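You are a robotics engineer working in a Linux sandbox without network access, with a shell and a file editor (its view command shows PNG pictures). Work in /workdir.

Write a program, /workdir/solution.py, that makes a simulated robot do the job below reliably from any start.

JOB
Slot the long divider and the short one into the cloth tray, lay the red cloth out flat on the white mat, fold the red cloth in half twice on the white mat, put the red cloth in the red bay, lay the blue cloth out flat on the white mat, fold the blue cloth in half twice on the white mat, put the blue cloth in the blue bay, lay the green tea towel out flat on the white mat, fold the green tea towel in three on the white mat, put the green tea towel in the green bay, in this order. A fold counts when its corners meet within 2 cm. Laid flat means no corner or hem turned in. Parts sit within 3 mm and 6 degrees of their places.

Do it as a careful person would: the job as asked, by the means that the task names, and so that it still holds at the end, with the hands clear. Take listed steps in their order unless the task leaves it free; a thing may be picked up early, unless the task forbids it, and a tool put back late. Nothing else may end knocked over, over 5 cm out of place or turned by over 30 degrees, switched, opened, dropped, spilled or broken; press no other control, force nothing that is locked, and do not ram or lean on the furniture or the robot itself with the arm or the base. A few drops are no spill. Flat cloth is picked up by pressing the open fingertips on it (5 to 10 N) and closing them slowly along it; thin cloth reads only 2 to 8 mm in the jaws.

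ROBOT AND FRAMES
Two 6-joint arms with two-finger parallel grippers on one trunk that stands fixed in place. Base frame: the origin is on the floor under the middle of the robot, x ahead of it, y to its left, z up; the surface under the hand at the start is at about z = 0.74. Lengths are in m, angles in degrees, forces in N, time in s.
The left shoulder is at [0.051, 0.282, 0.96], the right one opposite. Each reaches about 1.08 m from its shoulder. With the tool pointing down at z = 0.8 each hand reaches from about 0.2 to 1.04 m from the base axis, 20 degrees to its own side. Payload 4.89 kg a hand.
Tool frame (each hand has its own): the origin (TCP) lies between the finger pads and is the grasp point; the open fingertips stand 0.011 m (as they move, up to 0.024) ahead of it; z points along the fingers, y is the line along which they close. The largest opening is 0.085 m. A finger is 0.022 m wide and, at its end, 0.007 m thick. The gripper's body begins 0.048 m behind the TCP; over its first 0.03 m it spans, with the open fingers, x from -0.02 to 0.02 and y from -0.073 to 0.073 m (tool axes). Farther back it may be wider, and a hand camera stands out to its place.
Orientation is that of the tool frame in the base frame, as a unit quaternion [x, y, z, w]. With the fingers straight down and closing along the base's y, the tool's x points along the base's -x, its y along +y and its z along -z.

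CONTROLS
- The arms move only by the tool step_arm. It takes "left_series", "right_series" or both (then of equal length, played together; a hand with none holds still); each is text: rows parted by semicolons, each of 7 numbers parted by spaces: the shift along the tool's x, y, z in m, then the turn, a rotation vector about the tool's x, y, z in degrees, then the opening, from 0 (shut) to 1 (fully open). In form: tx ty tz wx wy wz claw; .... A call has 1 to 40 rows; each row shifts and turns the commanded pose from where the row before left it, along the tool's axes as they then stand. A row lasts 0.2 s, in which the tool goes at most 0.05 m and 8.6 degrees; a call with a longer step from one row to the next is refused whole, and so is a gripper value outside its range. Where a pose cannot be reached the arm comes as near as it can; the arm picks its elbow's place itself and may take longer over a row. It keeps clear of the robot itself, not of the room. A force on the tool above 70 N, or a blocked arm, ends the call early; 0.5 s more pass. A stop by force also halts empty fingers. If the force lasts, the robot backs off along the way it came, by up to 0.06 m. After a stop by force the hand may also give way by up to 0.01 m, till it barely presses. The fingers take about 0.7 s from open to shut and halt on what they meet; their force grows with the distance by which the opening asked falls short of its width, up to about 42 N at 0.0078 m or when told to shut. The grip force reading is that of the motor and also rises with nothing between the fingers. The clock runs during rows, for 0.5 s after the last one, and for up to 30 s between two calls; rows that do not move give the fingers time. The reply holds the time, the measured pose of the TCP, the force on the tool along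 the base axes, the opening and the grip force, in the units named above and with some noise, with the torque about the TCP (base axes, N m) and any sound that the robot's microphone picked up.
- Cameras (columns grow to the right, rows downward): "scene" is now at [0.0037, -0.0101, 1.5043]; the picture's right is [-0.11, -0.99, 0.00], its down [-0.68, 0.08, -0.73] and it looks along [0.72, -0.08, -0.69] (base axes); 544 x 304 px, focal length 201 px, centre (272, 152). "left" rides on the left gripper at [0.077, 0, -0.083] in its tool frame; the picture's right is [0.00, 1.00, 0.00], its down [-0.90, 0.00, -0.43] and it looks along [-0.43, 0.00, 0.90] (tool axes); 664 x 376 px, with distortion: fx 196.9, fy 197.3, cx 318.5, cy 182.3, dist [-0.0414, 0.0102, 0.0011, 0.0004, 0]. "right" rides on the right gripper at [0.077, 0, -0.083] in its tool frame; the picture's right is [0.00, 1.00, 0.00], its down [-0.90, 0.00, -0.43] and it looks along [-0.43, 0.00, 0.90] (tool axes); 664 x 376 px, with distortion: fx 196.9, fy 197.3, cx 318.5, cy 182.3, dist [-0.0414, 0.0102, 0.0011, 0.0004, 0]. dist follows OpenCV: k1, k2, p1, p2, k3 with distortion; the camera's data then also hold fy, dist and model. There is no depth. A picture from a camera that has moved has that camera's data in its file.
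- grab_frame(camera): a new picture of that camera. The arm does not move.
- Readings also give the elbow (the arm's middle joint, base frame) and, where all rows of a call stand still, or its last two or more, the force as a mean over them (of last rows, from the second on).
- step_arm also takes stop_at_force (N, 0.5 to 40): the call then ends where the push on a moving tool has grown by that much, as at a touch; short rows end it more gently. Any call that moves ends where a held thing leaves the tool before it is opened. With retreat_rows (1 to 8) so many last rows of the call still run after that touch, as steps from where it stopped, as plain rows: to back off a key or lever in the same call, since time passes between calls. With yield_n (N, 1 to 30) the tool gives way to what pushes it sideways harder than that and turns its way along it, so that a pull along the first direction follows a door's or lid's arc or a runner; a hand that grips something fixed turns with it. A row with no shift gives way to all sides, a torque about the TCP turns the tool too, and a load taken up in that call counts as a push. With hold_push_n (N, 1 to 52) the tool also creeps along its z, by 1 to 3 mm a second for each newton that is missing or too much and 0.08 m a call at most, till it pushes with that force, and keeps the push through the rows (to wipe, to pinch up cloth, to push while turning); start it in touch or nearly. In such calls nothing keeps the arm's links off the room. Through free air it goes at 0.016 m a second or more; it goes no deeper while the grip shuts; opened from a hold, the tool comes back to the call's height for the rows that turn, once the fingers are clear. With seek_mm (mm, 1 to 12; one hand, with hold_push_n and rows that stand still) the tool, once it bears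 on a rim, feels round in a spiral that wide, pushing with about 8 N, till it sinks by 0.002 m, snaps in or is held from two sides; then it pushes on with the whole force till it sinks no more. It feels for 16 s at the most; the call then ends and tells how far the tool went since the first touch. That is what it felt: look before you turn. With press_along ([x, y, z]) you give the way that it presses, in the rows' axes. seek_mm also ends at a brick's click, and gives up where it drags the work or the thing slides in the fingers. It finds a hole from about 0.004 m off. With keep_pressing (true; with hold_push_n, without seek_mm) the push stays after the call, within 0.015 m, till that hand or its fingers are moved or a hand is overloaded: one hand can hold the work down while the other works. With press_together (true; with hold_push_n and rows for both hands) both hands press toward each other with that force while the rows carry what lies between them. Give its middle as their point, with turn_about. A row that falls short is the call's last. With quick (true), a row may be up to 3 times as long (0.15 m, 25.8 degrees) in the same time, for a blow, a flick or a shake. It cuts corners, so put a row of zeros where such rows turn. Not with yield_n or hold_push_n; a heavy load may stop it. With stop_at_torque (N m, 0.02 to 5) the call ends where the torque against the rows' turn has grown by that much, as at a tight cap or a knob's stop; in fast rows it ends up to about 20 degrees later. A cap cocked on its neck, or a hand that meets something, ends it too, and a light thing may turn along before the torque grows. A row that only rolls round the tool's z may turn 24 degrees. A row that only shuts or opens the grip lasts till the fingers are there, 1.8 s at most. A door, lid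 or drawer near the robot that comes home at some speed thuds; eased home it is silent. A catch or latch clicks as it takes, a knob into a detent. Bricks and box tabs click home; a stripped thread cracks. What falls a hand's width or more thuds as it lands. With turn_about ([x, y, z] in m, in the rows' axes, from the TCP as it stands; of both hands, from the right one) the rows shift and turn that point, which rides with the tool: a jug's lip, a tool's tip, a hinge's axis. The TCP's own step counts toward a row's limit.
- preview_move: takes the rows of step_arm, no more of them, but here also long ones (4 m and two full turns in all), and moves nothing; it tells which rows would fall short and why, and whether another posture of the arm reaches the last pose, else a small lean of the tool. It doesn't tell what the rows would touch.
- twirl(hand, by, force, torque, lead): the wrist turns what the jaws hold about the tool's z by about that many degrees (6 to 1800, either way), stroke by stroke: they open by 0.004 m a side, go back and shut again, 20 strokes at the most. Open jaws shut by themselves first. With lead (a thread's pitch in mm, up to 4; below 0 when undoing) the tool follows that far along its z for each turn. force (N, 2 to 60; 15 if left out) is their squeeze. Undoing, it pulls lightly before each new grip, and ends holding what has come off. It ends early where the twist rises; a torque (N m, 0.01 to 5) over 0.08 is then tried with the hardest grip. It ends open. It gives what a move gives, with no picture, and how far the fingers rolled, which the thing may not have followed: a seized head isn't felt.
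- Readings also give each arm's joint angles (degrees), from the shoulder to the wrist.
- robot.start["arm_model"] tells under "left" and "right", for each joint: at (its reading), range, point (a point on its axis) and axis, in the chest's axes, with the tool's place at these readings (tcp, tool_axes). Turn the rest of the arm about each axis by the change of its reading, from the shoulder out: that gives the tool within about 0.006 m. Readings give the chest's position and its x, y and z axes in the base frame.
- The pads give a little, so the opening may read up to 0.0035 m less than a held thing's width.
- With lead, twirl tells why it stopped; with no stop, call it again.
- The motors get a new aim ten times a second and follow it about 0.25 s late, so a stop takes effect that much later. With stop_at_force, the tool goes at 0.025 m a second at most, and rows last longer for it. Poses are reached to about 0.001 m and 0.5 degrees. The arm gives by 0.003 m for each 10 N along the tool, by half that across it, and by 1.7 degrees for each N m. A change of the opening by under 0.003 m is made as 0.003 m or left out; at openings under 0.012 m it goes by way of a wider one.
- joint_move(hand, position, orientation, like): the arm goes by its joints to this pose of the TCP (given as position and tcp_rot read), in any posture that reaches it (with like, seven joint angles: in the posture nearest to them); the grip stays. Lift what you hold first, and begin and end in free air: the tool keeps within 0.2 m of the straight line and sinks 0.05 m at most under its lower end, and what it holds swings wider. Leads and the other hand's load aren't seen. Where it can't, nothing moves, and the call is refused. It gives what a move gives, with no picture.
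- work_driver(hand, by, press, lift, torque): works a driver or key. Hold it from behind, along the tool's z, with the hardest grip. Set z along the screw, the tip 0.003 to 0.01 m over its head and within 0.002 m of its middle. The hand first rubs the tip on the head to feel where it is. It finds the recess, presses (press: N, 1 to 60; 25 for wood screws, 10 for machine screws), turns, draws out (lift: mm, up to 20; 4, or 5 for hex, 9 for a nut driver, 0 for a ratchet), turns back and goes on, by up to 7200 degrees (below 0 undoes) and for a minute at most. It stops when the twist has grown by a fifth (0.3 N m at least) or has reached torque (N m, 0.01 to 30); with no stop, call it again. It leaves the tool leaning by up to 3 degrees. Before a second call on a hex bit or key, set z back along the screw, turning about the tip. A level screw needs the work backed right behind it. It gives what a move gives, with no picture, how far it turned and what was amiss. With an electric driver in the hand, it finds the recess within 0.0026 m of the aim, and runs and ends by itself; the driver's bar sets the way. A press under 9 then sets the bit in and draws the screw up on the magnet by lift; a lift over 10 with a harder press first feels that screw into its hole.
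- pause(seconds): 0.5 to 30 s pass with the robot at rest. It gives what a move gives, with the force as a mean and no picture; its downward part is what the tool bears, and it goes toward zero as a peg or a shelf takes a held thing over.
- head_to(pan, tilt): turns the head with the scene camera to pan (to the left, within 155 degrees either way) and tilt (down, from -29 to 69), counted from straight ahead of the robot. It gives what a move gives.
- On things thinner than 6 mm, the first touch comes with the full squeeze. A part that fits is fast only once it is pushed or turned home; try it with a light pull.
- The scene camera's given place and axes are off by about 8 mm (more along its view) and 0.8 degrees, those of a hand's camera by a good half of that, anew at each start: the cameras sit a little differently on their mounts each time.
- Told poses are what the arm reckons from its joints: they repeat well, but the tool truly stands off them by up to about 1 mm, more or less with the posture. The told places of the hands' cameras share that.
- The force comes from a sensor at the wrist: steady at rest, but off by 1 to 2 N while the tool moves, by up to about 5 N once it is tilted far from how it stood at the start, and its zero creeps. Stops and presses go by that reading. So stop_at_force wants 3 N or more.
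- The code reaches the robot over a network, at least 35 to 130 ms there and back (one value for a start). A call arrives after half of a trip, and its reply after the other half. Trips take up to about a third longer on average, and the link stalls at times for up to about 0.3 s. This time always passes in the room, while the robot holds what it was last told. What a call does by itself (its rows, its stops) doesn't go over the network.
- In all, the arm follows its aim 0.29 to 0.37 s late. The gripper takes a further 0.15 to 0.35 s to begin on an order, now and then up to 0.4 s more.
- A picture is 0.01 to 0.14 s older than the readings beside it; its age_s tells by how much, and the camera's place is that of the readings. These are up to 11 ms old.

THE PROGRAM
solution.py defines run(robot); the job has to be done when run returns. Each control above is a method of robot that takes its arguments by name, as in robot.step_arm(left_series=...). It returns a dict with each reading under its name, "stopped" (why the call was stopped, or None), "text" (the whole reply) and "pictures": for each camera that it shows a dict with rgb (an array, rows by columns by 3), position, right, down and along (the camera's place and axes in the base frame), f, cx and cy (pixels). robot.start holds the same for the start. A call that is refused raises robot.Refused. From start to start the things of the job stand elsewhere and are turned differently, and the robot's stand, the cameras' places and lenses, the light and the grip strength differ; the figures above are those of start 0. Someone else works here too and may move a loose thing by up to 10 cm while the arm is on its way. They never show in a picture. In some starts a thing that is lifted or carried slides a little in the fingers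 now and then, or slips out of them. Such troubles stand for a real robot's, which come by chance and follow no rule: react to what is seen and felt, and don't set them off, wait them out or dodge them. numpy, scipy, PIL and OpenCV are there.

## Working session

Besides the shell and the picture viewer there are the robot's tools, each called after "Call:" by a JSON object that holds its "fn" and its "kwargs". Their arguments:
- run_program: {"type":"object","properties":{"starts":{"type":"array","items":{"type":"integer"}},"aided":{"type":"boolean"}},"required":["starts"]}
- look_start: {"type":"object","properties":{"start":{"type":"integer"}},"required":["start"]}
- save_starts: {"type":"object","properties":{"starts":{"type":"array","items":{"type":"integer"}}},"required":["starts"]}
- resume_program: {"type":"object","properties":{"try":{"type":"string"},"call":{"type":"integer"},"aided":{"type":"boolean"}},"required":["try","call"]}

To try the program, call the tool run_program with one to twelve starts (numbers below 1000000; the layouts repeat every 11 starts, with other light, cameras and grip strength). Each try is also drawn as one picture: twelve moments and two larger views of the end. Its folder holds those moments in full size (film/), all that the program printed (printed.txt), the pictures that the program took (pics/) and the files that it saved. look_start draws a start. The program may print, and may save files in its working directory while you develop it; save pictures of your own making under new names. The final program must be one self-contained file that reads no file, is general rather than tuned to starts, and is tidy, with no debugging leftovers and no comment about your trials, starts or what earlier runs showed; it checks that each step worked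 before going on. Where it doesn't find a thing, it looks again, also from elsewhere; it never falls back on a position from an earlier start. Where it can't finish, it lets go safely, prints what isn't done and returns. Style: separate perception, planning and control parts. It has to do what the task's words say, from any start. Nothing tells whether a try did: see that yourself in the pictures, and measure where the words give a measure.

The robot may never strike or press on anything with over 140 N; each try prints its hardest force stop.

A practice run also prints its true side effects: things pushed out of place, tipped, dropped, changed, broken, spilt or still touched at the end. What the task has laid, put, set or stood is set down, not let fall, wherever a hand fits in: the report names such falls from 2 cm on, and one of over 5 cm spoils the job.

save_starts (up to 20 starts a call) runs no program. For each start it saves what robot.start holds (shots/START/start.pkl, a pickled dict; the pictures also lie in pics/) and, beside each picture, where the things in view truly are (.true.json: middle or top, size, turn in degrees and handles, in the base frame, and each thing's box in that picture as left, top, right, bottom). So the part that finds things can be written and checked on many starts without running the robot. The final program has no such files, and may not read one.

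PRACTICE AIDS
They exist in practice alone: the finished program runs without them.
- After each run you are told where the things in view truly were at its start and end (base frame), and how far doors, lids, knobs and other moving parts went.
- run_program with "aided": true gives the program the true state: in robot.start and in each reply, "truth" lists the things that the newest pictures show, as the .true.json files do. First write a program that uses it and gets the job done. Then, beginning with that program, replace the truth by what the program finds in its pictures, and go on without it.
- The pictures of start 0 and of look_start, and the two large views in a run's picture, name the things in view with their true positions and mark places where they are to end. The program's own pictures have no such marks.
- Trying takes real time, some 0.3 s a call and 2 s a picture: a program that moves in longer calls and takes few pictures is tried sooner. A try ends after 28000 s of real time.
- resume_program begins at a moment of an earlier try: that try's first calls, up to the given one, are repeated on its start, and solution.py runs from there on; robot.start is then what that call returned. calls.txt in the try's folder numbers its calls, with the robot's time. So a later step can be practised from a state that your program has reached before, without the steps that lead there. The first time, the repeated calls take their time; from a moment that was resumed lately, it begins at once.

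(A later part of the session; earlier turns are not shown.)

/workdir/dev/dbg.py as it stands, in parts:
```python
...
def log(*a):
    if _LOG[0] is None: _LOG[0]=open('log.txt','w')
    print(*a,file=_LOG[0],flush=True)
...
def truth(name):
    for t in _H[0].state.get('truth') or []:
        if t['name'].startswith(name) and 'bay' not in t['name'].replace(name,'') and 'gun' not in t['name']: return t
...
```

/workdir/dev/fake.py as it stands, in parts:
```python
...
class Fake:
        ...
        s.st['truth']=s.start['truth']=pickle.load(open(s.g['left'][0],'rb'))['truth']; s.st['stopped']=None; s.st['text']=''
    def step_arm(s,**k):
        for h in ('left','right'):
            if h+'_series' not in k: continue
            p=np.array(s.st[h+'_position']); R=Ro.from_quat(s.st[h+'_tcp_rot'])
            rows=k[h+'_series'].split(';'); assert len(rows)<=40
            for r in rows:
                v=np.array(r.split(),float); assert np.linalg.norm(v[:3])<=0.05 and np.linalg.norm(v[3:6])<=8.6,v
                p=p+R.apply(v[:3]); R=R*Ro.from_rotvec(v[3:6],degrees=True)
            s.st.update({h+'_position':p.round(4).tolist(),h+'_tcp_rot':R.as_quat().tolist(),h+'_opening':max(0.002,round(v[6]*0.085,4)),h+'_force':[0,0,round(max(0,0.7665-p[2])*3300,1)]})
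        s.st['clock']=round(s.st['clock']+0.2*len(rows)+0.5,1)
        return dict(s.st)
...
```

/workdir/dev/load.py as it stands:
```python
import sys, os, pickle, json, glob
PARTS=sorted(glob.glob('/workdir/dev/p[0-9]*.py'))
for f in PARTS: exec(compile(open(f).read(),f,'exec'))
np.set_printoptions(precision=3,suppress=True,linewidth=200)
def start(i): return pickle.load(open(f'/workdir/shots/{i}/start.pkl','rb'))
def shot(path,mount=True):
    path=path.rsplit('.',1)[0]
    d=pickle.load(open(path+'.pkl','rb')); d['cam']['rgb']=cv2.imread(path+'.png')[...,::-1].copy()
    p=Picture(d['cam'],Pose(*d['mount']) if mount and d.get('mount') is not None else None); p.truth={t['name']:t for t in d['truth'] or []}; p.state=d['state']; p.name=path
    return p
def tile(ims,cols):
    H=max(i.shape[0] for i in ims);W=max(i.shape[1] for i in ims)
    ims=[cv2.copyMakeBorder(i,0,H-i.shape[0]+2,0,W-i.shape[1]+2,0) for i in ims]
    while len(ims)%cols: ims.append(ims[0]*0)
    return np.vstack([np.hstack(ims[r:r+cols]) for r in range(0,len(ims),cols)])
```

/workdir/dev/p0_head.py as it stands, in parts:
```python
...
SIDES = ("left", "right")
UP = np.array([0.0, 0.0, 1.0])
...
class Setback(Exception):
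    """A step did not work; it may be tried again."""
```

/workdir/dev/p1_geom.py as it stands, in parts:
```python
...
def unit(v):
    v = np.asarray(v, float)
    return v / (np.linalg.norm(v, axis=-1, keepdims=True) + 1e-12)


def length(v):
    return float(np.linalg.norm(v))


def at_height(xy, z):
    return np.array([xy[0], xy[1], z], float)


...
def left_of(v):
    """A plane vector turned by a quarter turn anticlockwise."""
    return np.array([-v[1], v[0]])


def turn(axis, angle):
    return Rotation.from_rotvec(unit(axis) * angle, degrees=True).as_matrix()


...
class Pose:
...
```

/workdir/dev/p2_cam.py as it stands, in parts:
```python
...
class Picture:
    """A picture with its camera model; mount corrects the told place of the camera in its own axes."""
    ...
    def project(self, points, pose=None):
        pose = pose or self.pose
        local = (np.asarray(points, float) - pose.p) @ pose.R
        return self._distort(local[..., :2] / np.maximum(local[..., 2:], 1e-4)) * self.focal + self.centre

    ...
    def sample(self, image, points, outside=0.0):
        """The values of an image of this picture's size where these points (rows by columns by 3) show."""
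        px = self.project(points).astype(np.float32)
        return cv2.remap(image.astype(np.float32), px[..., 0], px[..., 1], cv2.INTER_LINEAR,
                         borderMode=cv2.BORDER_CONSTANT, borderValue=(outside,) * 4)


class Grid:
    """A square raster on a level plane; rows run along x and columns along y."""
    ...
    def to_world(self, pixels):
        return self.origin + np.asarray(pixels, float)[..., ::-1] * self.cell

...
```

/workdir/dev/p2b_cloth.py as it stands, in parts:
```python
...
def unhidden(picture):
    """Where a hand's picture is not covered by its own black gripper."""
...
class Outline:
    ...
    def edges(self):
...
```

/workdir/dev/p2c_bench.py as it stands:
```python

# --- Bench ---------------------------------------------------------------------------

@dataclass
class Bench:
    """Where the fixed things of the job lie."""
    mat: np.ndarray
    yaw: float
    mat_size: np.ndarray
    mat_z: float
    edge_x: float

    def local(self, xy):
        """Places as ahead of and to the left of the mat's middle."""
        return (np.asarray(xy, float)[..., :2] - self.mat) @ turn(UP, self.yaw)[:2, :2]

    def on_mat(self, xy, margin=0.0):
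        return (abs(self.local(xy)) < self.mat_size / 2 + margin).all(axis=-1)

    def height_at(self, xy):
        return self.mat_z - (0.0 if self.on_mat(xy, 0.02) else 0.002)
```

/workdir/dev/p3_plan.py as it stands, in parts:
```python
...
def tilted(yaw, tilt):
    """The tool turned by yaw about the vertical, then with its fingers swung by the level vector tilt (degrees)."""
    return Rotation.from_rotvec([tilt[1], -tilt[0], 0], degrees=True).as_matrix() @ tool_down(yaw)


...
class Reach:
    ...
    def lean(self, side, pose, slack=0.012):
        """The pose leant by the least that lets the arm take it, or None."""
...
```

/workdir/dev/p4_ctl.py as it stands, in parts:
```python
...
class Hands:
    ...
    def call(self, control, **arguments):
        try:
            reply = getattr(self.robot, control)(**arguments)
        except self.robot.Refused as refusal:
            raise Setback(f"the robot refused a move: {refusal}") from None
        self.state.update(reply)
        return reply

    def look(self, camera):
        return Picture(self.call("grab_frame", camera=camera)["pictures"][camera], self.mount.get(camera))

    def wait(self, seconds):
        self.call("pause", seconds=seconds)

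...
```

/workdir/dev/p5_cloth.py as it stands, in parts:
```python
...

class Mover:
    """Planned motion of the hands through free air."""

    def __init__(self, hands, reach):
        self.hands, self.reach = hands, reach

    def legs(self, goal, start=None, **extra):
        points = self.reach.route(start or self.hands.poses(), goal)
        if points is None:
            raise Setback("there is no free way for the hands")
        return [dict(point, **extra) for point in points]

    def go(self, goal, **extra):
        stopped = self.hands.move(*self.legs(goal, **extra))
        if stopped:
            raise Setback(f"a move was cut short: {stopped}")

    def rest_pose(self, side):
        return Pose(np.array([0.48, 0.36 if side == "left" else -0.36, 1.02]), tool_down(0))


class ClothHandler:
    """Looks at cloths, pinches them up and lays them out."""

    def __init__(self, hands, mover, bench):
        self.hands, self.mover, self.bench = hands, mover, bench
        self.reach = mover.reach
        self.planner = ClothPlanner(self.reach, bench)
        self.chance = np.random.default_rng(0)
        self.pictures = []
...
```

View /workdir/v/a.png

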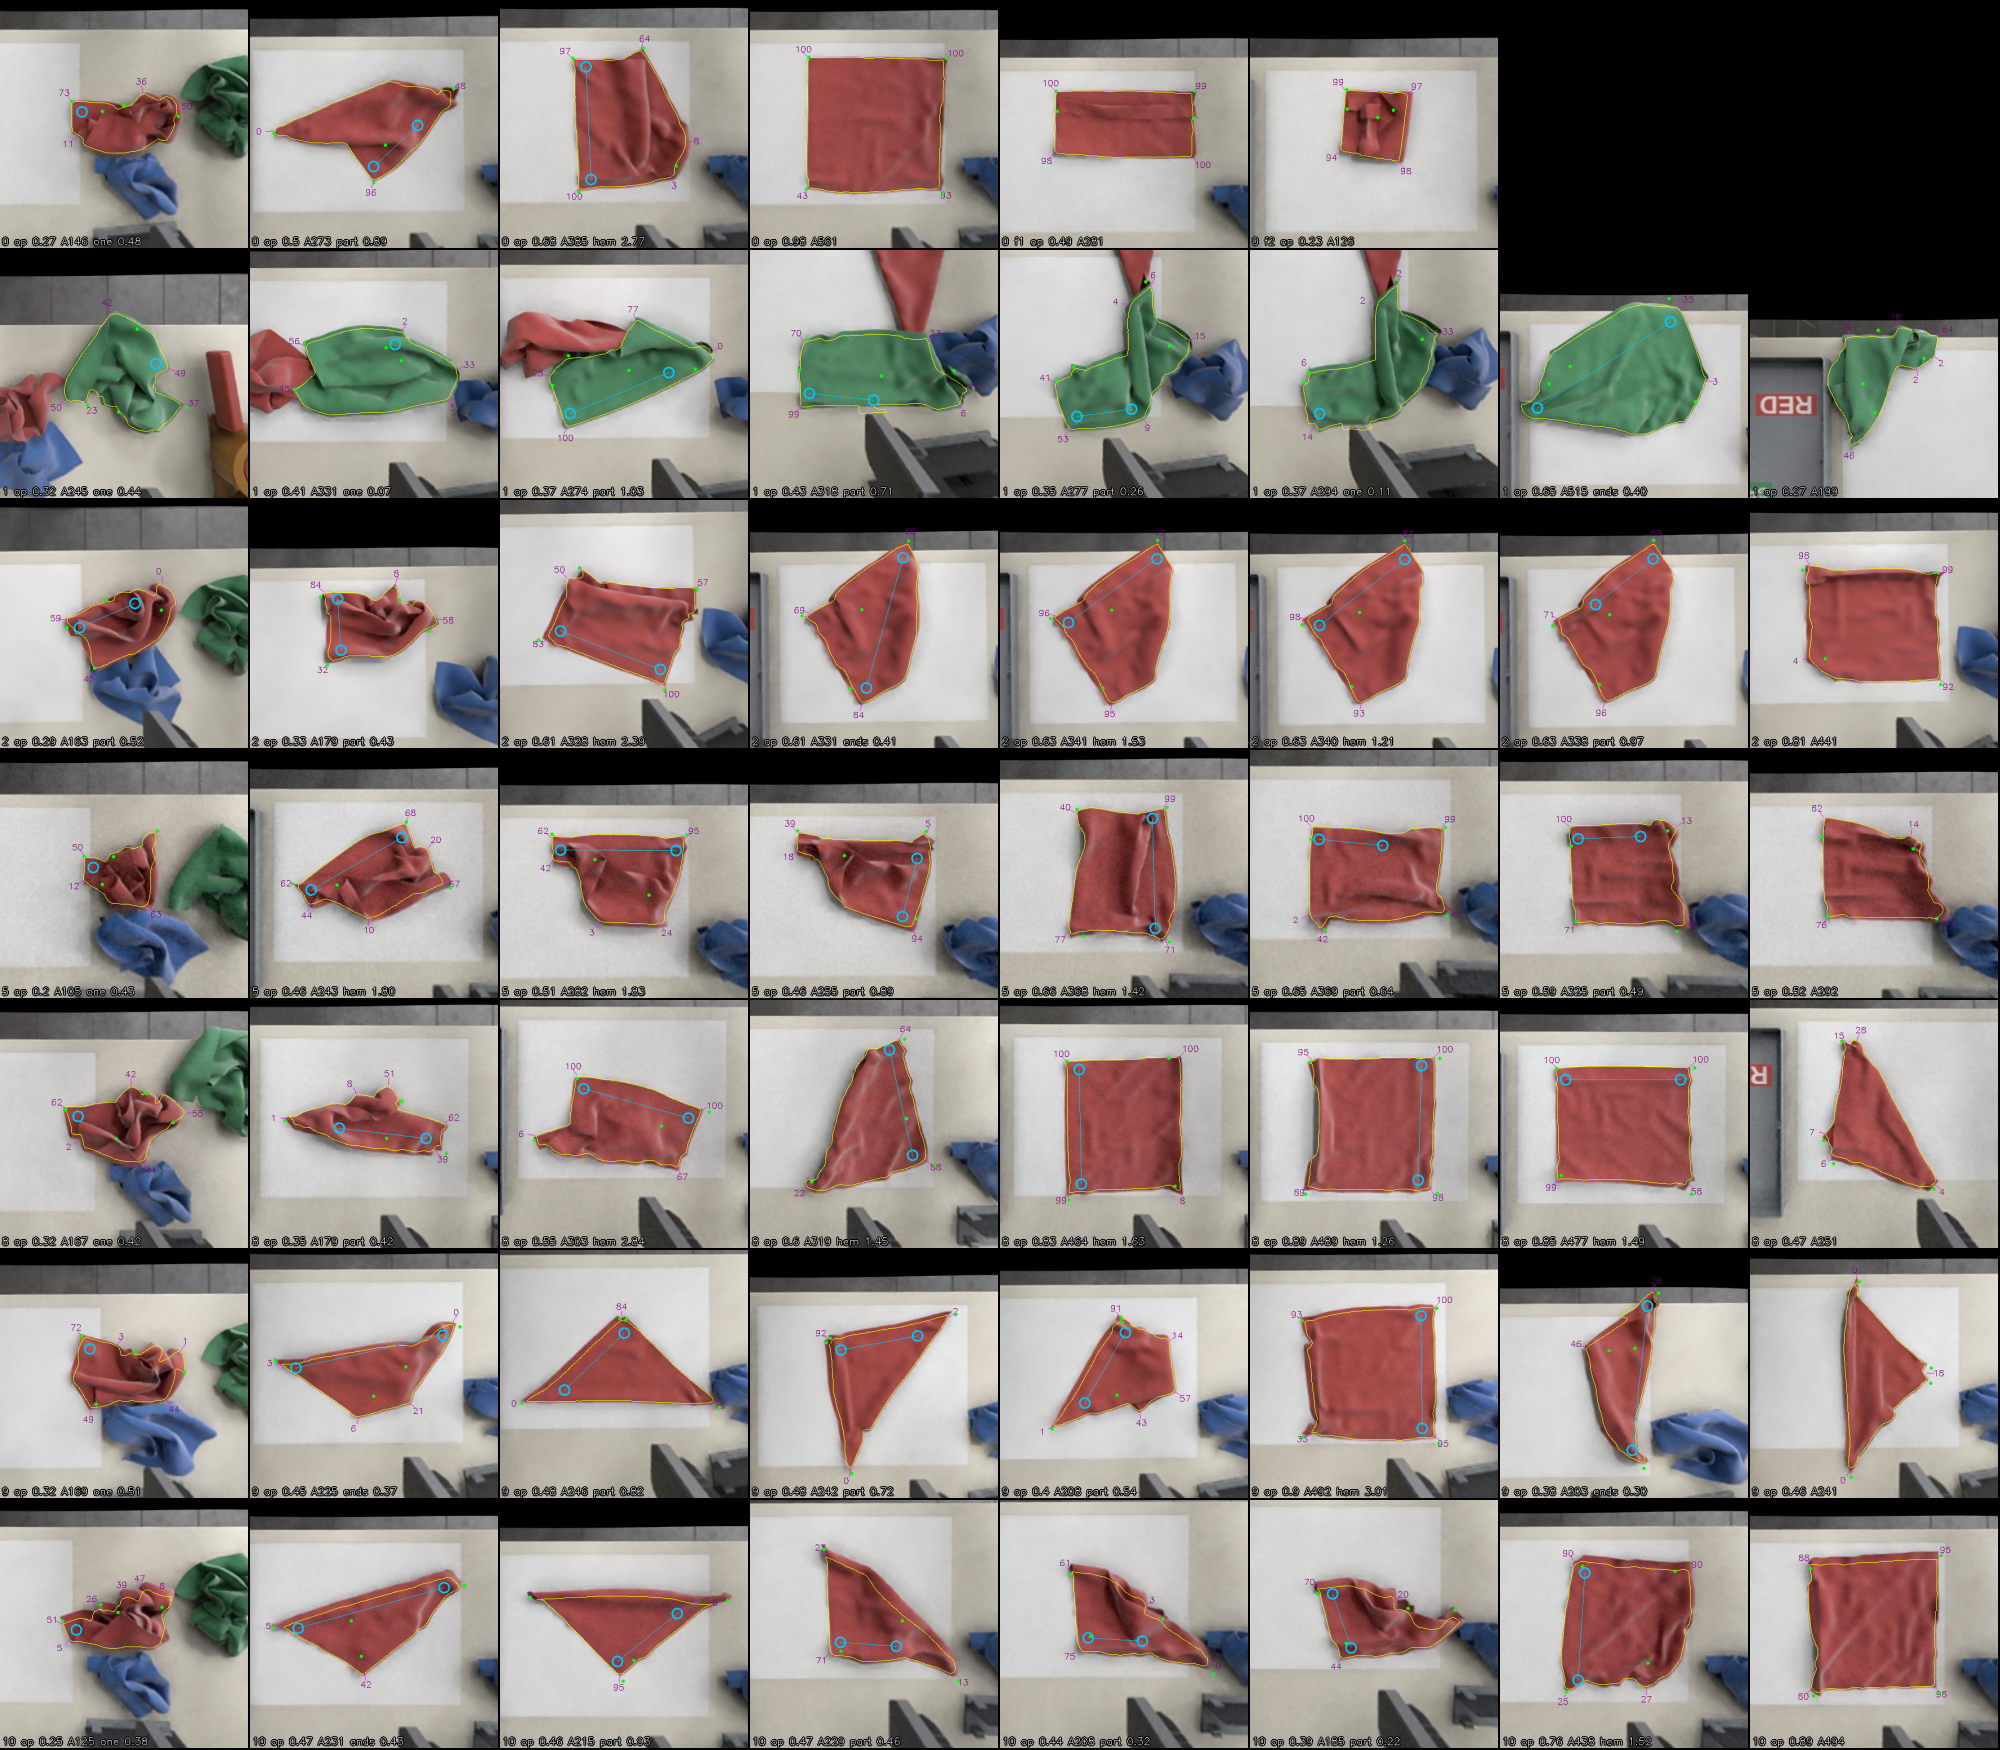

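```bash
cd /workdir; f(){ awk -v n=$2 '/plan/{k++} k==n' runs/011_start$1/log.txt | grep -v grab_frame | sed -e 's/step_arm//; s/ red open//; s/sides.*//' | cut -c1-260 | head -${3:-9}; echo; }; f 2 3; f 2 5 6; f 8 3; f 9 6; f 8 4 10
```

```text
   plan hem 2.39 cost 0.18 spin 21 draw 0 ['right', 'left'] 0.4s
[22]   4s t=71.9 l:[ 0.851 -0.054  0.781] o=0.0341 F=[-0.2, -0.2, 0.1] r:[ 0.784 -0.231  0.781] o=0.0341 F=[-0.1, -0.4, -0.2] 
[23]   4s t=73.5 l:[ 0.851 -0.053  0.768] o=0.0341 F=[0.1, -0.4, 1.4] r:[ 0.784 -0.23   0.767] o=0.0343 F=[-0.4, -0.5, 2.8] 
[24]   34s t=83.0 l:[ 0.851 -0.052  0.768] o=0.006 F=[-0.8, -0.7, 4.2] r:[ 0.784 -0.229  0.768] o=0.0048 F=[0.1, 0.1, 4.2] 
[25]   5s t=84.6 l:[ 0.842 -0.051  0.882] o=0.0 F=[0.5, 0.7, -0.2] r:[ 0.773 -0.227  0.88 ] o=0.0019 F=[-0.8, 0.1, -0.1] stopped in row 4 (left hand): the held thing left the tool; the commanded pose is now the measured one
    * lifted 0.51 [[0.844, -0.082, 0.747], [0.727, 0.004, 0.749], [0.677, -0.218, 0.743], [0.773, -0.261, 0.835]] 
[26]   23s t=90.9 l:[ 0.829 -0.013  0.776] o=0.0 F=[0.3, -0.2, 0.2] r:[ 0.83  -0.203  0.775] o=0.0019 F=[-0.3, -0.6, 0.8] 
    * laid 0.59 [[0.678, -0.215, 0.743], [0.556, -0.132, 0.741], [0.689, -0.321, 0.744], [0.814, -0.236, 0.743]] 
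[27]   5s t=93.0 l:[ 0.829 -0.003  0.834] o=0.0427 F=[0.8, 0.0, -0.4] r:[ 0.83  -0.203  0.834] o=0.042 F=[0.1, 0.0, -0.5] 

   plan hem 1.53 cost 0.59 spin -35 draw -180 ['left', 'right'] 0.4s
[38]   8s t=125.4 l:[ 0.587 -0.134  0.78 ] o=0.0341 F=[0.1, 0.2, 0.0] r:[ 0.7   -0.291  0.781] o=0.0341 F=[-0.1, -0.4, 0.7] 
[39]   8s t=127.0 l:[ 0.587 -0.133  0.766] o=0.0341 F=[1.4, -0.2, 2.2] r:[ 0.701 -0.29   0.767] o=0.0343 F=[-0.7, -0.3, 4.1] 
[40]   11s t=131.1 l:[ 0.587 -0.133  0.766] o=0.0 F=[1.0, 0.5, 2.6] r:[ 0.701 -0.29   0.768] o=0.0017 F=[-0.2, -0.7, 4.3] 
[41]   11s t=133.6 l:[ 0.587 -0.134  0.825] o=0.0425 F=[1.1, -0.5, -0.5] r:[ 0.701 -0.29   0.826] o=0.0425 F=[0.1, -0.4, -0.2] 
[42]   3s t=135.8 l:[0.742 0.015 1.031] o=0.0852 F=[0.2, 0.2, 0.2] r:[ 0.741 -0.255  1.032] o=0.0852 F=[-0.7, -0.3, -0.4] 

   plan hem 2.84 cost 0.59 spin 16 draw -180 ['left', 'right'] 0.6s
[23]   5s t=73.4 l:[0.769 0.081 0.78 ] o=0.0337 F=[-0.3, -0.1, 0.4] r:[ 0.718 -0.105  0.781] o=0.0337 F=[0.4, 0.0, 0.3] 
[24]   4s t=75.1 l:[0.769 0.081 0.767] o=0.0337 F=[0.5, -0.3, 2.8] r:[ 0.717 -0.105  0.767] o=0.034 F=[-0.5, -0.4, 5.1] 
[25]   26s t=83.9 l:[0.77  0.081 0.768] o=0.002 F=[0.1, 0.2, 4.1] r:[ 0.718 -0.105  0.768] o=0.0069 F=[-0.1, -0.1, 5.0] 
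[26]   5s t=85.0 l:[0.769 0.08  0.854] o=0.002 F=[0.2, 0.1, -0.7] r:[ 0.716 -0.107  0.854] o=0.0 F=[0.2, 0.4, -0.4] stopped in row 3 (right hand): the held thing left the tool; the commanded pose is now the measured one
    * lifted 0.46 [[0.768, 0.113, 0.821], [0.672, -0.059, 0.744], [0.822, -0.178, 0.743], [0.754, 0.044, 0.745]] 
[27]   20s t=90.7 l:[0.65  0.077 0.774] o=0.002 F=[0.2, -0.4, 0.1] r:[ 0.65  -0.117  0.774] o=0.0 F=[0.1, 0.0, 0.3] 
    * laid 0.58 [[0.64, 0.109, 0.743], [0.753, 0.099, 0.746], [0.866, -0.069, 0.743], [0.836, 0.149, 0.743]] 
[28]   3s t=92.8 l:[0.65  0.076 0.834] o=0.0419 F=[-0.1, 0.0, -0.5] r:[ 0.65  -0.117  0.834] o=0.0432 F=[0.4, 0.2, 0.0] 

   plan hem 3.01 cost 0.58 spin -91 draw 0 ['right', 'left'] 1.1s
[51]   8s t=144.0 l:[ 0.647 -0.242  0.782] o=0.0344 F=[0.1, 0.4, 0.6] r:[ 0.847 -0.24   0.781] o=0.034 F=[-0.2, -0.3, -0.3] 
[52]   9s t=145.7 l:[ 0.647 -0.242  0.767] o=0.0344 F=[-0.2, 1.0, 3.0] r:[ 0.847 -0.24   0.769] o=0.034 F=[-1.1, 0.2, 4.4] 
[53]   44s t=154.7 l:[ 0.648 -0.243  0.768] o=0.008 F=[1.0, 0.5, 3.0] r:[ 0.849 -0.24   0.77 ] o=0.0071 F=[0.5, -0.8, 4.0] 
[54]   12s t=158.3 l:[ 0.623 -0.241  1.006] o=0.0024 F=[-0.1, -0.1, 0.3] r:[ 0.79  -0.348  1.008] o=0.0 F=[-0.1, 0.0, 0.0] stopped in row 15 (right hand): the held thing left the tool; the commanded pose is now the measured one
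    * lifted 0.13 [[0.611, -0.234, 0.977], [0.67, -0.215, 0.791], [0.539, -0.259, 0.709], [0.723, -0.305, 0.806]] 
[55]   19s t=164.1 l:[ 0.829 -0.212  0.777] o=0.0024 F=[0.6, 0.0, -1.7] r:[ 0.829 -0.413  0.776] o=0.0 F=[-0.2, 0.0, 0.0] 
    * laid 0.38 [[0.838, -0.207, 0.747], [0.646, -0.225, 0.743], [0.548, -0.183, 0.743], [0.65, -0.271, 0.743]] 
[56]   6s t=166.2 l:[ 0.811 -0.198  0.832] o=0.0424 F=[1.1, 0.0, -1.7] r:[ 0.829 -0.423  0.835] o=0.0433 F=[-0.5, 0.2, -0.3] 

   plan hem 1.45 cost 0.7 spin -12 draw 90 ['left', 'right'] 0.5s
[32]   7s t=100.5 l:[0.82  0.11  0.781] o=0.034 F=[-0.1, -0.1, 0.3] r:[0.632 0.069 0.781] o=0.034 F=[0.2, -0.2, 0.7] 
[33]   5s t=102.2 l:[0.818 0.11  0.767] o=0.034 F=[0.3, 0.9, 3.9] r:[0.632 0.069 0.768] o=0.034 F=[0.9, 0.5, 2.8] 
[34]   11s t=105.9 l:[0.819 0.11  0.768] o=0.002 F=[0.8, 0.3, 3.3] r:[0.632 0.07  0.769] o=0.002 F=[0.9, 0.7, 4.9] 
[35]   18s t=111.1 l:[ 0.836 -0.229  1.009] o=0.002 F=[-0.4, 0.4, 0.1] r:[ 0.645 -0.229  1.008] o=0.002 F=[1.2, 0.3, 0.3] 
    * lifted 0.13 [[0.636, -0.223, 0.959], [0.66, -0.227, 0.787], [0.9, -0.226, 0.806], [0.878, -0.224, 0.977]] 
[36]   13s t=114.8 l:[0.836 0.07  0.775] o=0.002 F=[-0.4, -0.4, -0.2] r:[0.644 0.071 0.777] o=0.002 F=[0.5, 0.2, -0.3] 
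    * laid 0.82 [[0.632, 0.058, 0.743], [0.638, -0.126, 0.744], [0.883, -0.123, 0.746], [0.859, 0.065, 0.743]] 
[37]   5s t=116.9 l:[0.836 0.07  0.834] o=0.0419 F=[-0.3, -0.1, -0.8] r:[0.634 0.07  0.836] o=0.0419 F=[0.3, 0.2, -0.3] 
[38]   2s t=119.2 l:[0.74  0.115 1.032] o=0.0851 F=[-0.2, -0.4, -0.4] r:[ 0.74  -0.156  1.03 ] o=0.0851 F=[0.6, 0.2, -0.2] 
```

```bash
cd /workdir; cat > dev/pstat.py <<'E'
import sys,glob,re,numpy as np
def hands(l): return {m[0]:(np.array(m[1].split(),float),float(m[2]),eval(m[3])) for m in re.findall(r'([lr]):\[([^\]]*)\] o=([\d.]+) F=(\[[^\]]*\])',l)}
rows=[]
for d in sorted(glob.glob(f'runs/{sys.argv[1]}_start*')):
    L=open(d+'/log.txt').read().split('\n'); C=None
    for i,l in enumerate(L):
        if '* view' in l: C=np.array(eval(re.search(r'\[\[.*\]\]',l)[0]))
        if 'plan' in l:
            kind=l.split()[1]; j=i+1; t0=None
            while j<len(L) and 'plan' not in L[j]:
                h=hands(L[j])
                if h and all(v[1]<0.02 for v in h.values()) and all(v[0][2]<0.8 for v in h.values()): break
                j+=1
            if j>=len(L) or 'plan' in L[j]: continue
            dt=float(re.search(r't=([\d.]+)',L[j])[1])-float(re.search(r't=([\d.]+)',L[j-1])[1]); pre=hands(L[j-1])
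            after=[hands(x) for x in L[j+1:j+7] if hands(x)]; after=[a for a in after if all(v[1]<0.02 for v in a.values())]
            for s,(p,o,F) in h.items():
                c=C[np.argmin(np.linalg.norm(C[:,:2]-p[:2],axis=1))]; v=p[:2]-c[:2]
                if len(h)==2:
                    u=h['l' if s=='r' else 'r'][0][:2]-p[:2]; u/=np.linalg.norm(u); a,b=v@u,abs(v[0]*u[1]-v[1]*u[0])
                else: a,b=np.linalg.norm(v),0
                end=after[-1][s][1] if after else -1
                rows.append((o,f"{d[-2:]} {kind:4} {s} along {a*1e3:4.0f} in {b*1e3:4.0f} z {p[2]:.3f} F {pre[s][2][2]:4.1f}->{F[2]:4.1f} o {o*1e3:3.1f} end {end*1e3:4.1f} dt {dt:.1f}"+(' LOST' if end==0 or o==0 else '')))
print(len(rows),'pinches; lost',sum('LOST' in r[1] for r in rows))
for o,r in sorted(rows):
    if 'LOST' in r or o>0.0036 or ('hem' in r and len(sys.argv)>2): print(r)
E
python3 dev/pstat.py 011 h
```

```text
132 pinches; lost 13
t2 ends l along   33 in    1 z 0.767 F  3.3-> 0.3 o 0.0 end -1000.0 dt 13.6 LOST
t2 hem  l along   19 in   26 z 0.766 F  2.2-> 2.6 o 0.0 end -1000.0 dt 4.1 LOST
t2 hem  l along   21 in   25 z 0.766 F  1.9-> 2.6 o 0.0 end -1000.0 dt 9.1 LOST
t3 one  r along   23 in    0 z 0.768 F  2.2-> 3.3 o 0.0 end -1000.0 dt 5.2 LOST
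t4 ends r along   35 in    2 z 0.767 F  3.2-> 0.5 o 0.0 end -1000.0 dt 22.5 LOST
t7 part r along   12 in   17 z 0.768 F  3.8-> 1.5 o 0.0 end -1000.0 dt 8.4 LOST
t2 hem  r along   23 in   25 z 0.768 F  4.1-> 4.3 o 1.7 end -1000.0 dt 4.1
t3 hem  r along   24 in   23 z 0.769 F  2.8-> 3.5 o 1.9 end  1.9 dt 4.9
t0 hem  r along   16 in   23 z 0.769 F  2.5-> 3.9 o 2.0 end  2.0 dt 14.1
t8 hem  l along   14 in   32 z 0.769 F  6.0-> 2.4 o 2.0 end  2.0 dt 9.0
t8 hem  l along   25 in   35 z 0.768 F  3.9-> 3.3 o 2.0 end  2.0 dt 3.7
t8 hem  l along   32 in   22 z 0.768 F  2.8-> 4.1 o 2.0 end  2.0 dt 8.8
t8 hem  r along   13 in   29 z 0.769 F  2.8-> 4.9 o 2.0 end  2.0 dt 3.7
t8 hem  r along   22 in   32 z 0.768 F  3.9-> 3.6 o 2.0 end  2.0 dt 9.0
t0 hem  l along   21 in   22 z 0.769 F  2.7-> 4.6 o 2.3 end  2.0 dt 14.1
t3 hem  l along    5 in   20 z 0.768 F  3.7-> 4.5 o 2.3 end  2.3 dt 4.9
t3 hem  l along   23 in   22 z 0.768 F  4.5-> 4.4 o 2.3 end  2.3 dt 4.3
t3 hem  r along   14 in   24 z 0.769 F  2.6-> 4.3 o 2.3 end  2.3 dt 4.3
t8 hem  l along   14 in   22 z 0.769 F  2.9-> 3.8 o 2.3 end  2.3 dt 5.0
t8 hem  r along   17 in   20 z 0.768 F  2.8-> 5.0 o 2.3 end  2.3 dt 8.3
t8 hem  r along   27 in   24 z 0.768 F  2.7-> 3.9 o 2.3 end  2.3 dt 5.0
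10 hem  l along   12 in    5 z 0.769 F  2.5-> 3.8 o 2.4 end  2.4 dt 9.8
10 hem  r along   22 in   20 z 0.767 F  2.8-> 3.5 o 2.4 end  2.4 dt 9.8
t2 hem  r along   22 in   20 z 0.768 F  6.1-> 5.2 o 2.4 end -1000.0 dt 9.1
t5 hem  l along   22 in   21 z 0.767 F  2.6-> 4.0 o 2.4 end  2.4 dt 14.1
t5 hem  r along   25 in   24 z 0.768 F  3.7-> 4.3 o 2.4 end  2.4 dt 9.4
t1 ends r along  -42 in   25 z 0.769 F  3.8-> 5.6 o 4.0 end  4.0 dt 8.7
t1 part r along   23 in   40 z 0.768 F  4.6-> 4.6 o 4.4 end  3.2 dt 9.0
t7 one  l along   19 in    0 z 0.767 F  5.7-> 3.6 o 4.7 end  3.2 dt 8.6
t2 hem  r along   32 in   28 z 0.768 F  2.8-> 4.2 o 4.8 end  1.9 dt 9.5
t7 part l along   19 in   57 z 0.769 F  5.6-> 4.0 o 5.1 end  3.6 dt 13.5
t7 part l along   61 in   11 z 0.769 F  4.2-> 3.2 o 5.1 end  2.9 dt 9.2
t1 ends l along   21 in   36 z 0.768 F  3.0-> 2.8 o 5.3 end  0.0 dt 8.7 LOST
t1 part l along   47 in   12 z 0.771 F  7.1-> 5.1 o 5.3 end  4.4 dt 9.3
t5 hem  l along   19 in   27 z 0.770 F  3.1-> 3.3 o 5.3 end  4.4 dt 9.4
t7 part l along    3 in   17 z 0.769 F  7.0-> 4.0 o 5.5 end  3.6 dt 8.1
t4 part l along  -44 in   40 z 0.770 F  6.8-> 6.4 o 5.9 end  2.1 dt 8.5
t5 hem  r along   24 in   27 z 0.768 F  5.5-> 5.9 o 5.9 end  5.5 dt 14.1
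t2 hem  l along   20 in   32 z 0.768 F  1.4-> 4.2 o 6.0 end  0.0 dt 9.5 LOST
t2 part r along   21 in    9 z 0.770 F  5.9-> 5.5 o 6.0 end  3.1 dt 9.1
t6 ends l along   36 in    5 z 0.772 F 10.1-> 6.7 o 6.0 end  1.6 dt 9.4
t7 part l along   -8 in   16 z 0.770 F  5.2-> 4.1 o 6.1 end  5.1 dt 9.0
t1 one  l along   69 in    0 z 0.767 F  4.0-> 4.7 o 6.3 end  2.3 dt 8.8
t4 ends l along   29 in   16 z 0.768 F  3.2-> 5.0 o 6.3 end -1000.0 dt 22.5
t8 hem  l along   26 in   21 z 0.768 F  4.0-> 4.7 o 6.3 end  0.0 dt 8.3 LOST
t5 hem  r along   16 in   29 z 0.768 F  5.4-> 5.5 o 6.4 end  3.5 dt 9.5
t5 part r along   -2 in   25 z 0.770 F  5.3-> 4.9 o 6.4 end  3.3 dt 8.4
t7 part l along   -1 in   16 z 0.769 F  5.9-> 5.0 o 6.5 end -1000.0 dt 8.4
t7 part l along   -7 in   19 z 0.770 F  5.8-> 5.5 o 6.5 end  3.6 dt 8.5
t3 part l along  -20 in   29 z 0.772 F  4.5-> 5.5 o 6.8 end  4.9 dt 13.6
t5 hem  l along   19 in   29 z 0.768 F  3.0-> 5.4 o 6.8 end  2.4 dt 9.5
t7 part r along   21 in   49 z 0.769 F  3.1-> 4.1 o 6.8 end  3.2 dt 9.2
t8 hem  r along   17 in   15 z 0.768 F  5.1-> 5.0 o 6.9 end  0.0 dt 8.8 LOST
t9 part l along   74 in   24 z 0.770 F  3.3-> 2.4 o 6.9 end  0.0 dt 9.2 LOST
t9 part r along   70 in   35 z 0.769 F  5.2-> 4.2 o 6.9 end  2.0 dt 9.0
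t1 part l along   11 in   44 z 0.770 F  4.8-> 4.6 o 7.1 end  7.1 dt 9.0
t9 hem  r along   26 in   30 z 0.770 F  4.4-> 4.0 o 7.1 end  0.0 dt 9.0 LOST
10 part l along   34 in   43 z 0.769 F  5.8-> 4.5 o 7.3 end  3.2 dt 17.7
t5 part r along   14 in   12 z 0.770 F  5.1-> 6.6 o 7.3 end  4.0 dt 9.5
t3 hem  r along    2 in   22 z 0.770 F  5.3-> 3.3 o 7.6 end  3.4 dt 9.8
t7 part r along   11 in   20 z 0.768 F  2.6-> 2.5 o 7.6 end  0.0 dt 9.0 LOST
t2 part l along   40 in   29 z 0.770 F  5.7-> 8.4 o 7.9 end  5.3 dt 9.1
t1 part l along  -91 in   88 z 0.770 F  4.7-> 3.5 o 8.0 end  2.7 dt 9.3
t3 hem  l along    9 in   13 z 0.769 F  3.4-> 5.2 o 8.0 end  2.7 dt 9.8
t9 ends r along   28 in   25 z 0.769 F  5.1-> 2.9 o 8.0 end  3.2 dt 10.1
t9 hem  l along   14 in   29 z 0.768 F  3.0-> 3.0 o 8.0 end  2.4 dt 9.0
t2 part r along    5 in   30 z 0.770 F  5.9-> 4.0 o 8.4 end  7.9 dt 8.5
```

```bash
cd /workdir; cat >> dev/p2c_bench.py <<'E'
    def corners(self):
        """The mat's corners, anticlockwise."""
        return self.mat + (self.mat_size / 2 * [[1, 1], [-1, 1], [-1, -1], [1, -1]]) @ turn(UP, self.yaw)[:2, :2].T


def whiteness(rgb):
    """From 0 to 1, how far a pixel is the mat's white rather than the table's buff or anything dark."""
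    r, _, b = np.moveaxis(cv2.GaussianBlur(rgb, (0, 0), 1.0), -1, 0)
    return np.clip((b / (r + 1) - 0.90) / 0.07, 0, 1) * np.clip((np.minimum(r, b) - 120) / 40, 0, 1)


def find_mat(picture):
    """The bench as far as the head's picture tells it, or None if that shows no mat."""
    grid, best = Grid((0.75, 0.0), 0.9, 0.005), (0.0, None, None)
    white = picture.sample(whiteness(picture.rgb), grid.points(TABLE_Z))
    for yaw in np.arange(-20, 21, 2.0):
        shape = Bench(np.zeros(2), yaw, np.array(MAT_SIZE), TABLE_Z, 0.0)
        cells = Grid((0.0025, 0.0025), 0.3025, grid.cell).points(0.0)
        inner = shape.on_mat(cells)
        rim = shape.on_mat(cells, 0.03) & ~inner
        score = cv2.filter2D(white, -1, (inner / inner.sum() - 0.8 * rim / rim.sum()).astype(np.float32))
        if score.max() > best[0]:
            best = (score.max(), grid.to_world(cv2.minMaxLoc(score)[3]), yaw)
    score, mat, yaw = best
    return Bench(mat, yaw, np.array(MAT_SIZE), TABLE_Z + MAT_THICKNESS, mat[0] - 0.168) if score > 0.35 else None


def peak_near(profile, index):
    """The place of a peak between the samples of a profile."""
    a, b, c = profile[index - 1:index + 2]
    return index + float(np.clip(0.5 * (a - c) / min(a - 2 * b + c, -1e-9), -1, 1))


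def mat_edge_pixels(picture, bench, search):
    """(pixel, number of the side) for places where this picture shows the mat's edge, within search of where it is due."""
    found, corners = [], bench.corners()
    free = unhidden(picture)
    across = np.arange(-search - 0.008, search + 0.008, 0.0005)
    for k in range(4):
        a, b = corners[k], corners[(k + 1) % 4]
        along, out = unit(b - a), -left_of(unit(b - a))
        for run in np.arange(0.02, length(b - a) - 0.019, 0.015):
            xy = a + (run + np.linspace(-0.007, 0.007, 9))[:, None, None] * along + across[None, :, None] * out
            points = np.dstack([xy, np.full(xy.shape[:2], bench.mat_z)])
            if length(points[4, 0] - picture.pose.p) > 0.55:
                continue
            strip = picture.sample(picture.rgb, points).mean(axis=0)
            seen = picture.sample(free, points).min(axis=0) > 0.99
            fall = -ndimage.gaussian_filter1d(np.log(strip[:, 2] + 1), 3.0, order=1)
            inner, outer = np.roll(strip, 13, axis=0), np.roll(strip, -13, axis=0)
            cooling = inner[:, 2] / (inner[:, 0] + 1) - outer[:, 2] / (outer[:, 0] + 1)
            fits = ((cooling > 0.04) & (cooling < 0.25) & (outer.min(axis=1) > 0.62 * inner.min(axis=1))
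                    & (inner.min(axis=1) > 110) & np.roll(seen, 13) & np.roll(seen, -13))
            fits[:15] = fits[-15:] = False
            index = int(np.argmax(fall * fits))
            if fits[index] and fall[index] > 0.004 and fall[index] >= fall[index - 1:index + 2].max():
                place = a + run * along + np.interp(peak_near(fall, index), np.arange(len(across)), across) * out
                found.append((picture.project(at_height(place, bench.mat_z)), k))
    return found


def small_pose(numbers):
    return Pose(np.array(numbers[:3]), Rotation.from_rotvec(numbers[3:6], degrees=True).as_matrix())


def calibrate(views, bench):
    """Fits the mounts of the hands' cameras and the mat's place to pictures of its edges.

    views holds a list of pictures for each hand. Returns the mounts, the bench and the mean misfit of the edges.
    """
    def unpack(x):
        mounts = {side: small_pose(x[6 * k:6 * k + 6]) for k, side in enumerate(SIDES)}
        return mounts, Bench(x[12:14], x[14], x[15:17], x[17], x[12] - 0.168)

    def misfits(x, sightings):
        mounts, bench = unpack(x)
        corners = bench.corners()
        outward = np.array([-left_of(unit(corners[(k + 1) % 4] - corners[k])) for k in range(4)])
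        misses = []
        for side, told, rays, edge in sightings:
            pose = told @ mounts[side]
            rays = rays @ pose.R.T
            facing = ((pose.p[:2] - corners[edge]) * outward[edge]).sum(axis=1) > 0
            hits = pose.p + rays * ((bench.mat_z - 0.6 * MAT_THICKNESS * facing - pose.p[2]) / rays[:, 2])[:, None]
            misses.append(((hits[:, :2] - corners[edge]) * outward[edge]).sum(axis=1))
        return np.concatenate(misses)

    x = start = np.r_[np.zeros(12), bench.mat, bench.yaw, bench.mat_size, bench.mat_z]
    spread = np.r_[([0.006] * 3 + [0.6] * 3) * 2, 0.03, 0.03, 3, 0.005, 0.005, 0.001]
    for search in (0.035, 0.008, 0.004):
        mounts, bench = unpack(x)
        sightings = []
        for side, picture in ((side, picture) for side in views for picture in views[side]):
            picture.pose = picture.told @ mounts[side]
            found = mat_edge_pixels(picture, bench, search)
            if found:
                pixels, edge = (np.array(column) for column in zip(*found))
                sightings.append((side, picture.told, picture.rays(pixels) @ picture.pose.R, edge))
        if sum(len(sighting[3]) for sighting in sightings) < 120:
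            return mounts, bench, np.inf
        x = optimize.least_squares(lambda x: np.r_[misfits(x, sightings) / (search / 6), (x - start) / spread], x,
                                   x_scale=spread, loss="soft_l1").x
    return *unpack(x), float(np.median(abs(misfits(x, sightings))))

E
python3 - <<'E'
s=open('/workdir/dev/p2c_bench.py').read()
s=s.replace('''# --- Bench ---------------------------------------------------------------------------

''','''# --- Bench ---------------------------------------------------------------------------

TABLE_Z, MAT_THICKNESS, MAT_SIZE = 0.74, 0.002, (0.29, 0.38)


''').replace("else 0.002)","else MAT_THICKNESS)")
open('/workdir/dev/p2c_bench.py','w').write(s)
s=open('/workdir/dev/p5_cloth.py').read()
a=s.index('class ClothHandler')
open('/workdir/dev/p4b_mover.py','w').write('\n'+s[s.index('class Mover'):a].rstrip()+'''

    def rest(self, *sides):
        self.go({side: self.rest_pose(side) for side in sides})


def survey(hands, mover):
    """Finds the mat with the head's camera, then calibrates the hands' cameras on it; returns the Bench."""
    reach = mover.reach
    mover.rest(*SIDES)
    for pan in (-12, 15, -35):
        hands.call("head_to", pan=pan, tilt=43)
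        bench = find_mat(hands.look("scene"))
        if bench is None:
            continue
        reach.wall_y = bench.mat[1] - 0.555
        views = {side: [] for side in SIDES}
        for side in SIDES:
            base = reach.arms[side].base[:2]
            out = unit(bench.mat - base)
            radius = min(length(bench.mat - base) - 0.02, 0.82)
            for yaw, height, tilt, back in ((-115, 0.30, 0, 0), (-45, 0.13, 0, 0), (20, 0.26, 28, 0.1), (115, 0.2, 0, 0)):
                place = at_height(base + (radius - back) * out, bench.mat_z + height)
                pose = reach.lean(side, Pose(place, tilted(reach.outward(side, place) + yaw, tilt * out)))
                if pose:
                    mover.go({side: pose}, **{side + "_claw": 1.0})
                    hands.wait(0.5)
                    views[side].append(hands.look(side))
            mover.rest(side)
        mounts, bench, misfit = calibrate(views, bench)
        if misfit < 0.001:
            hands.mount = mounts
            reach.wall_y = bench.mat[1] - 0.555
            return bench
    raise Setback("the white mat was not found")

''')
open('/workdir/dev/p5_cloth.py','w').write(s[:s.index('class Mover')]+s[a:])
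E
python3 - <<'E'
exec(open('/workdir/dev/load.py').read())
ims=[]
for i in range(11):
    p=Picture(start(i)['pictures']['scene']); b=find_mat(p); print(i,b and (b.mat,b.yaw))
for s in (0,5,6,9):
    p=shot(f'/workdir/runs/007_start{s}/g0002_left' if s==9 else sorted(glob.glob(f'/workdir/runs/011_start{s}/g*right.png'))[1]); m=p.truth['white mat']['top']
    b=Bench(np.array(m[:2])+0.01,1,np.array(MAT_SIZE),0.742,0)
    im=np.clip(p.rgb,0,255).astype(np.uint8)[...,::-1].copy()
    for px,k in mat_edge_pixels(p,b,0.035): cv2.circle(im,tuple(np.round(px).astype(int)),1,(0,0,255),-1)
    ims.append(im)
cv2.imwrite('/workdir/v/a.png',tile(ims,2))
E
```

```text
0 (array([ 0.715, -0.075]), np.float64(0.0))
1 (array([ 0.76, -0.11]), np.float64(0.0))
2 (array([ 0.115, -0.675]), np.float64(18.0))
3 (array([ 0.73 , -0.085]), np.float64(0.0))
4 None
5 (array([ 0.73, -0.07]), np.float64(0.0))
6 None
7 (array([ 0.77, -0.1 ]), np.float64(2.0))
8 (array([ 0.755, -0.025]), np.float64(0.0))
9 None
10 (array([ 0.755, -0.1  ]), np.float64(-2.0))
```

View /workdir/v/a.png

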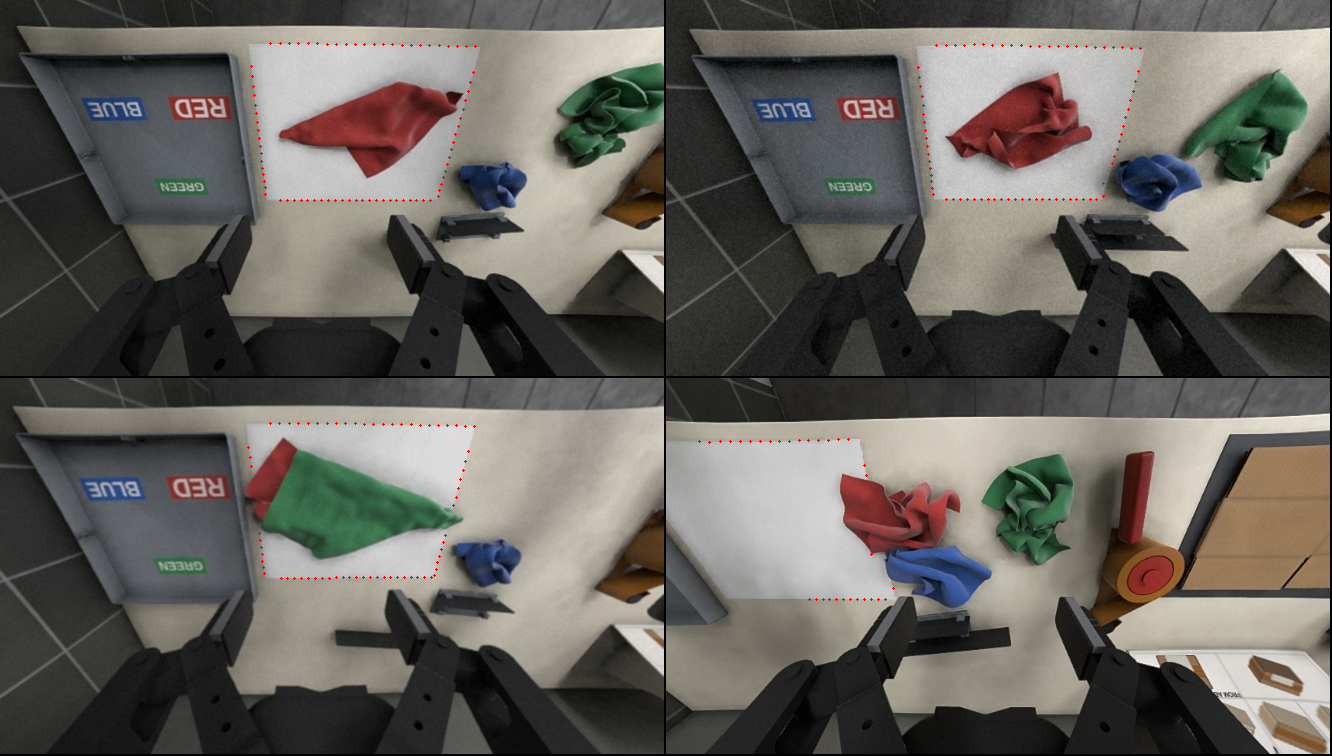

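```bash
cd /workdir; python3 - <<'E'
exec(open('/workdir/dev/load.py').read())
ims=[]
for i in (2,4,6,9):
    p=Picture(start(i)['pictures']['scene']); w=whiteness(p.rgb)
    ims+=[np.clip(p.rgb,0,255).astype(np.uint8)[...,::-1],np.dstack([w*255]*3).astype(np.uint8)]
cv2.imwrite('/workdir/v/a.png',cv2.resize(tile(ims,4),None,fx=.8,fy=.8,interpolation=cv2.INTER_AREA))
E
```

```text
(no output)
```

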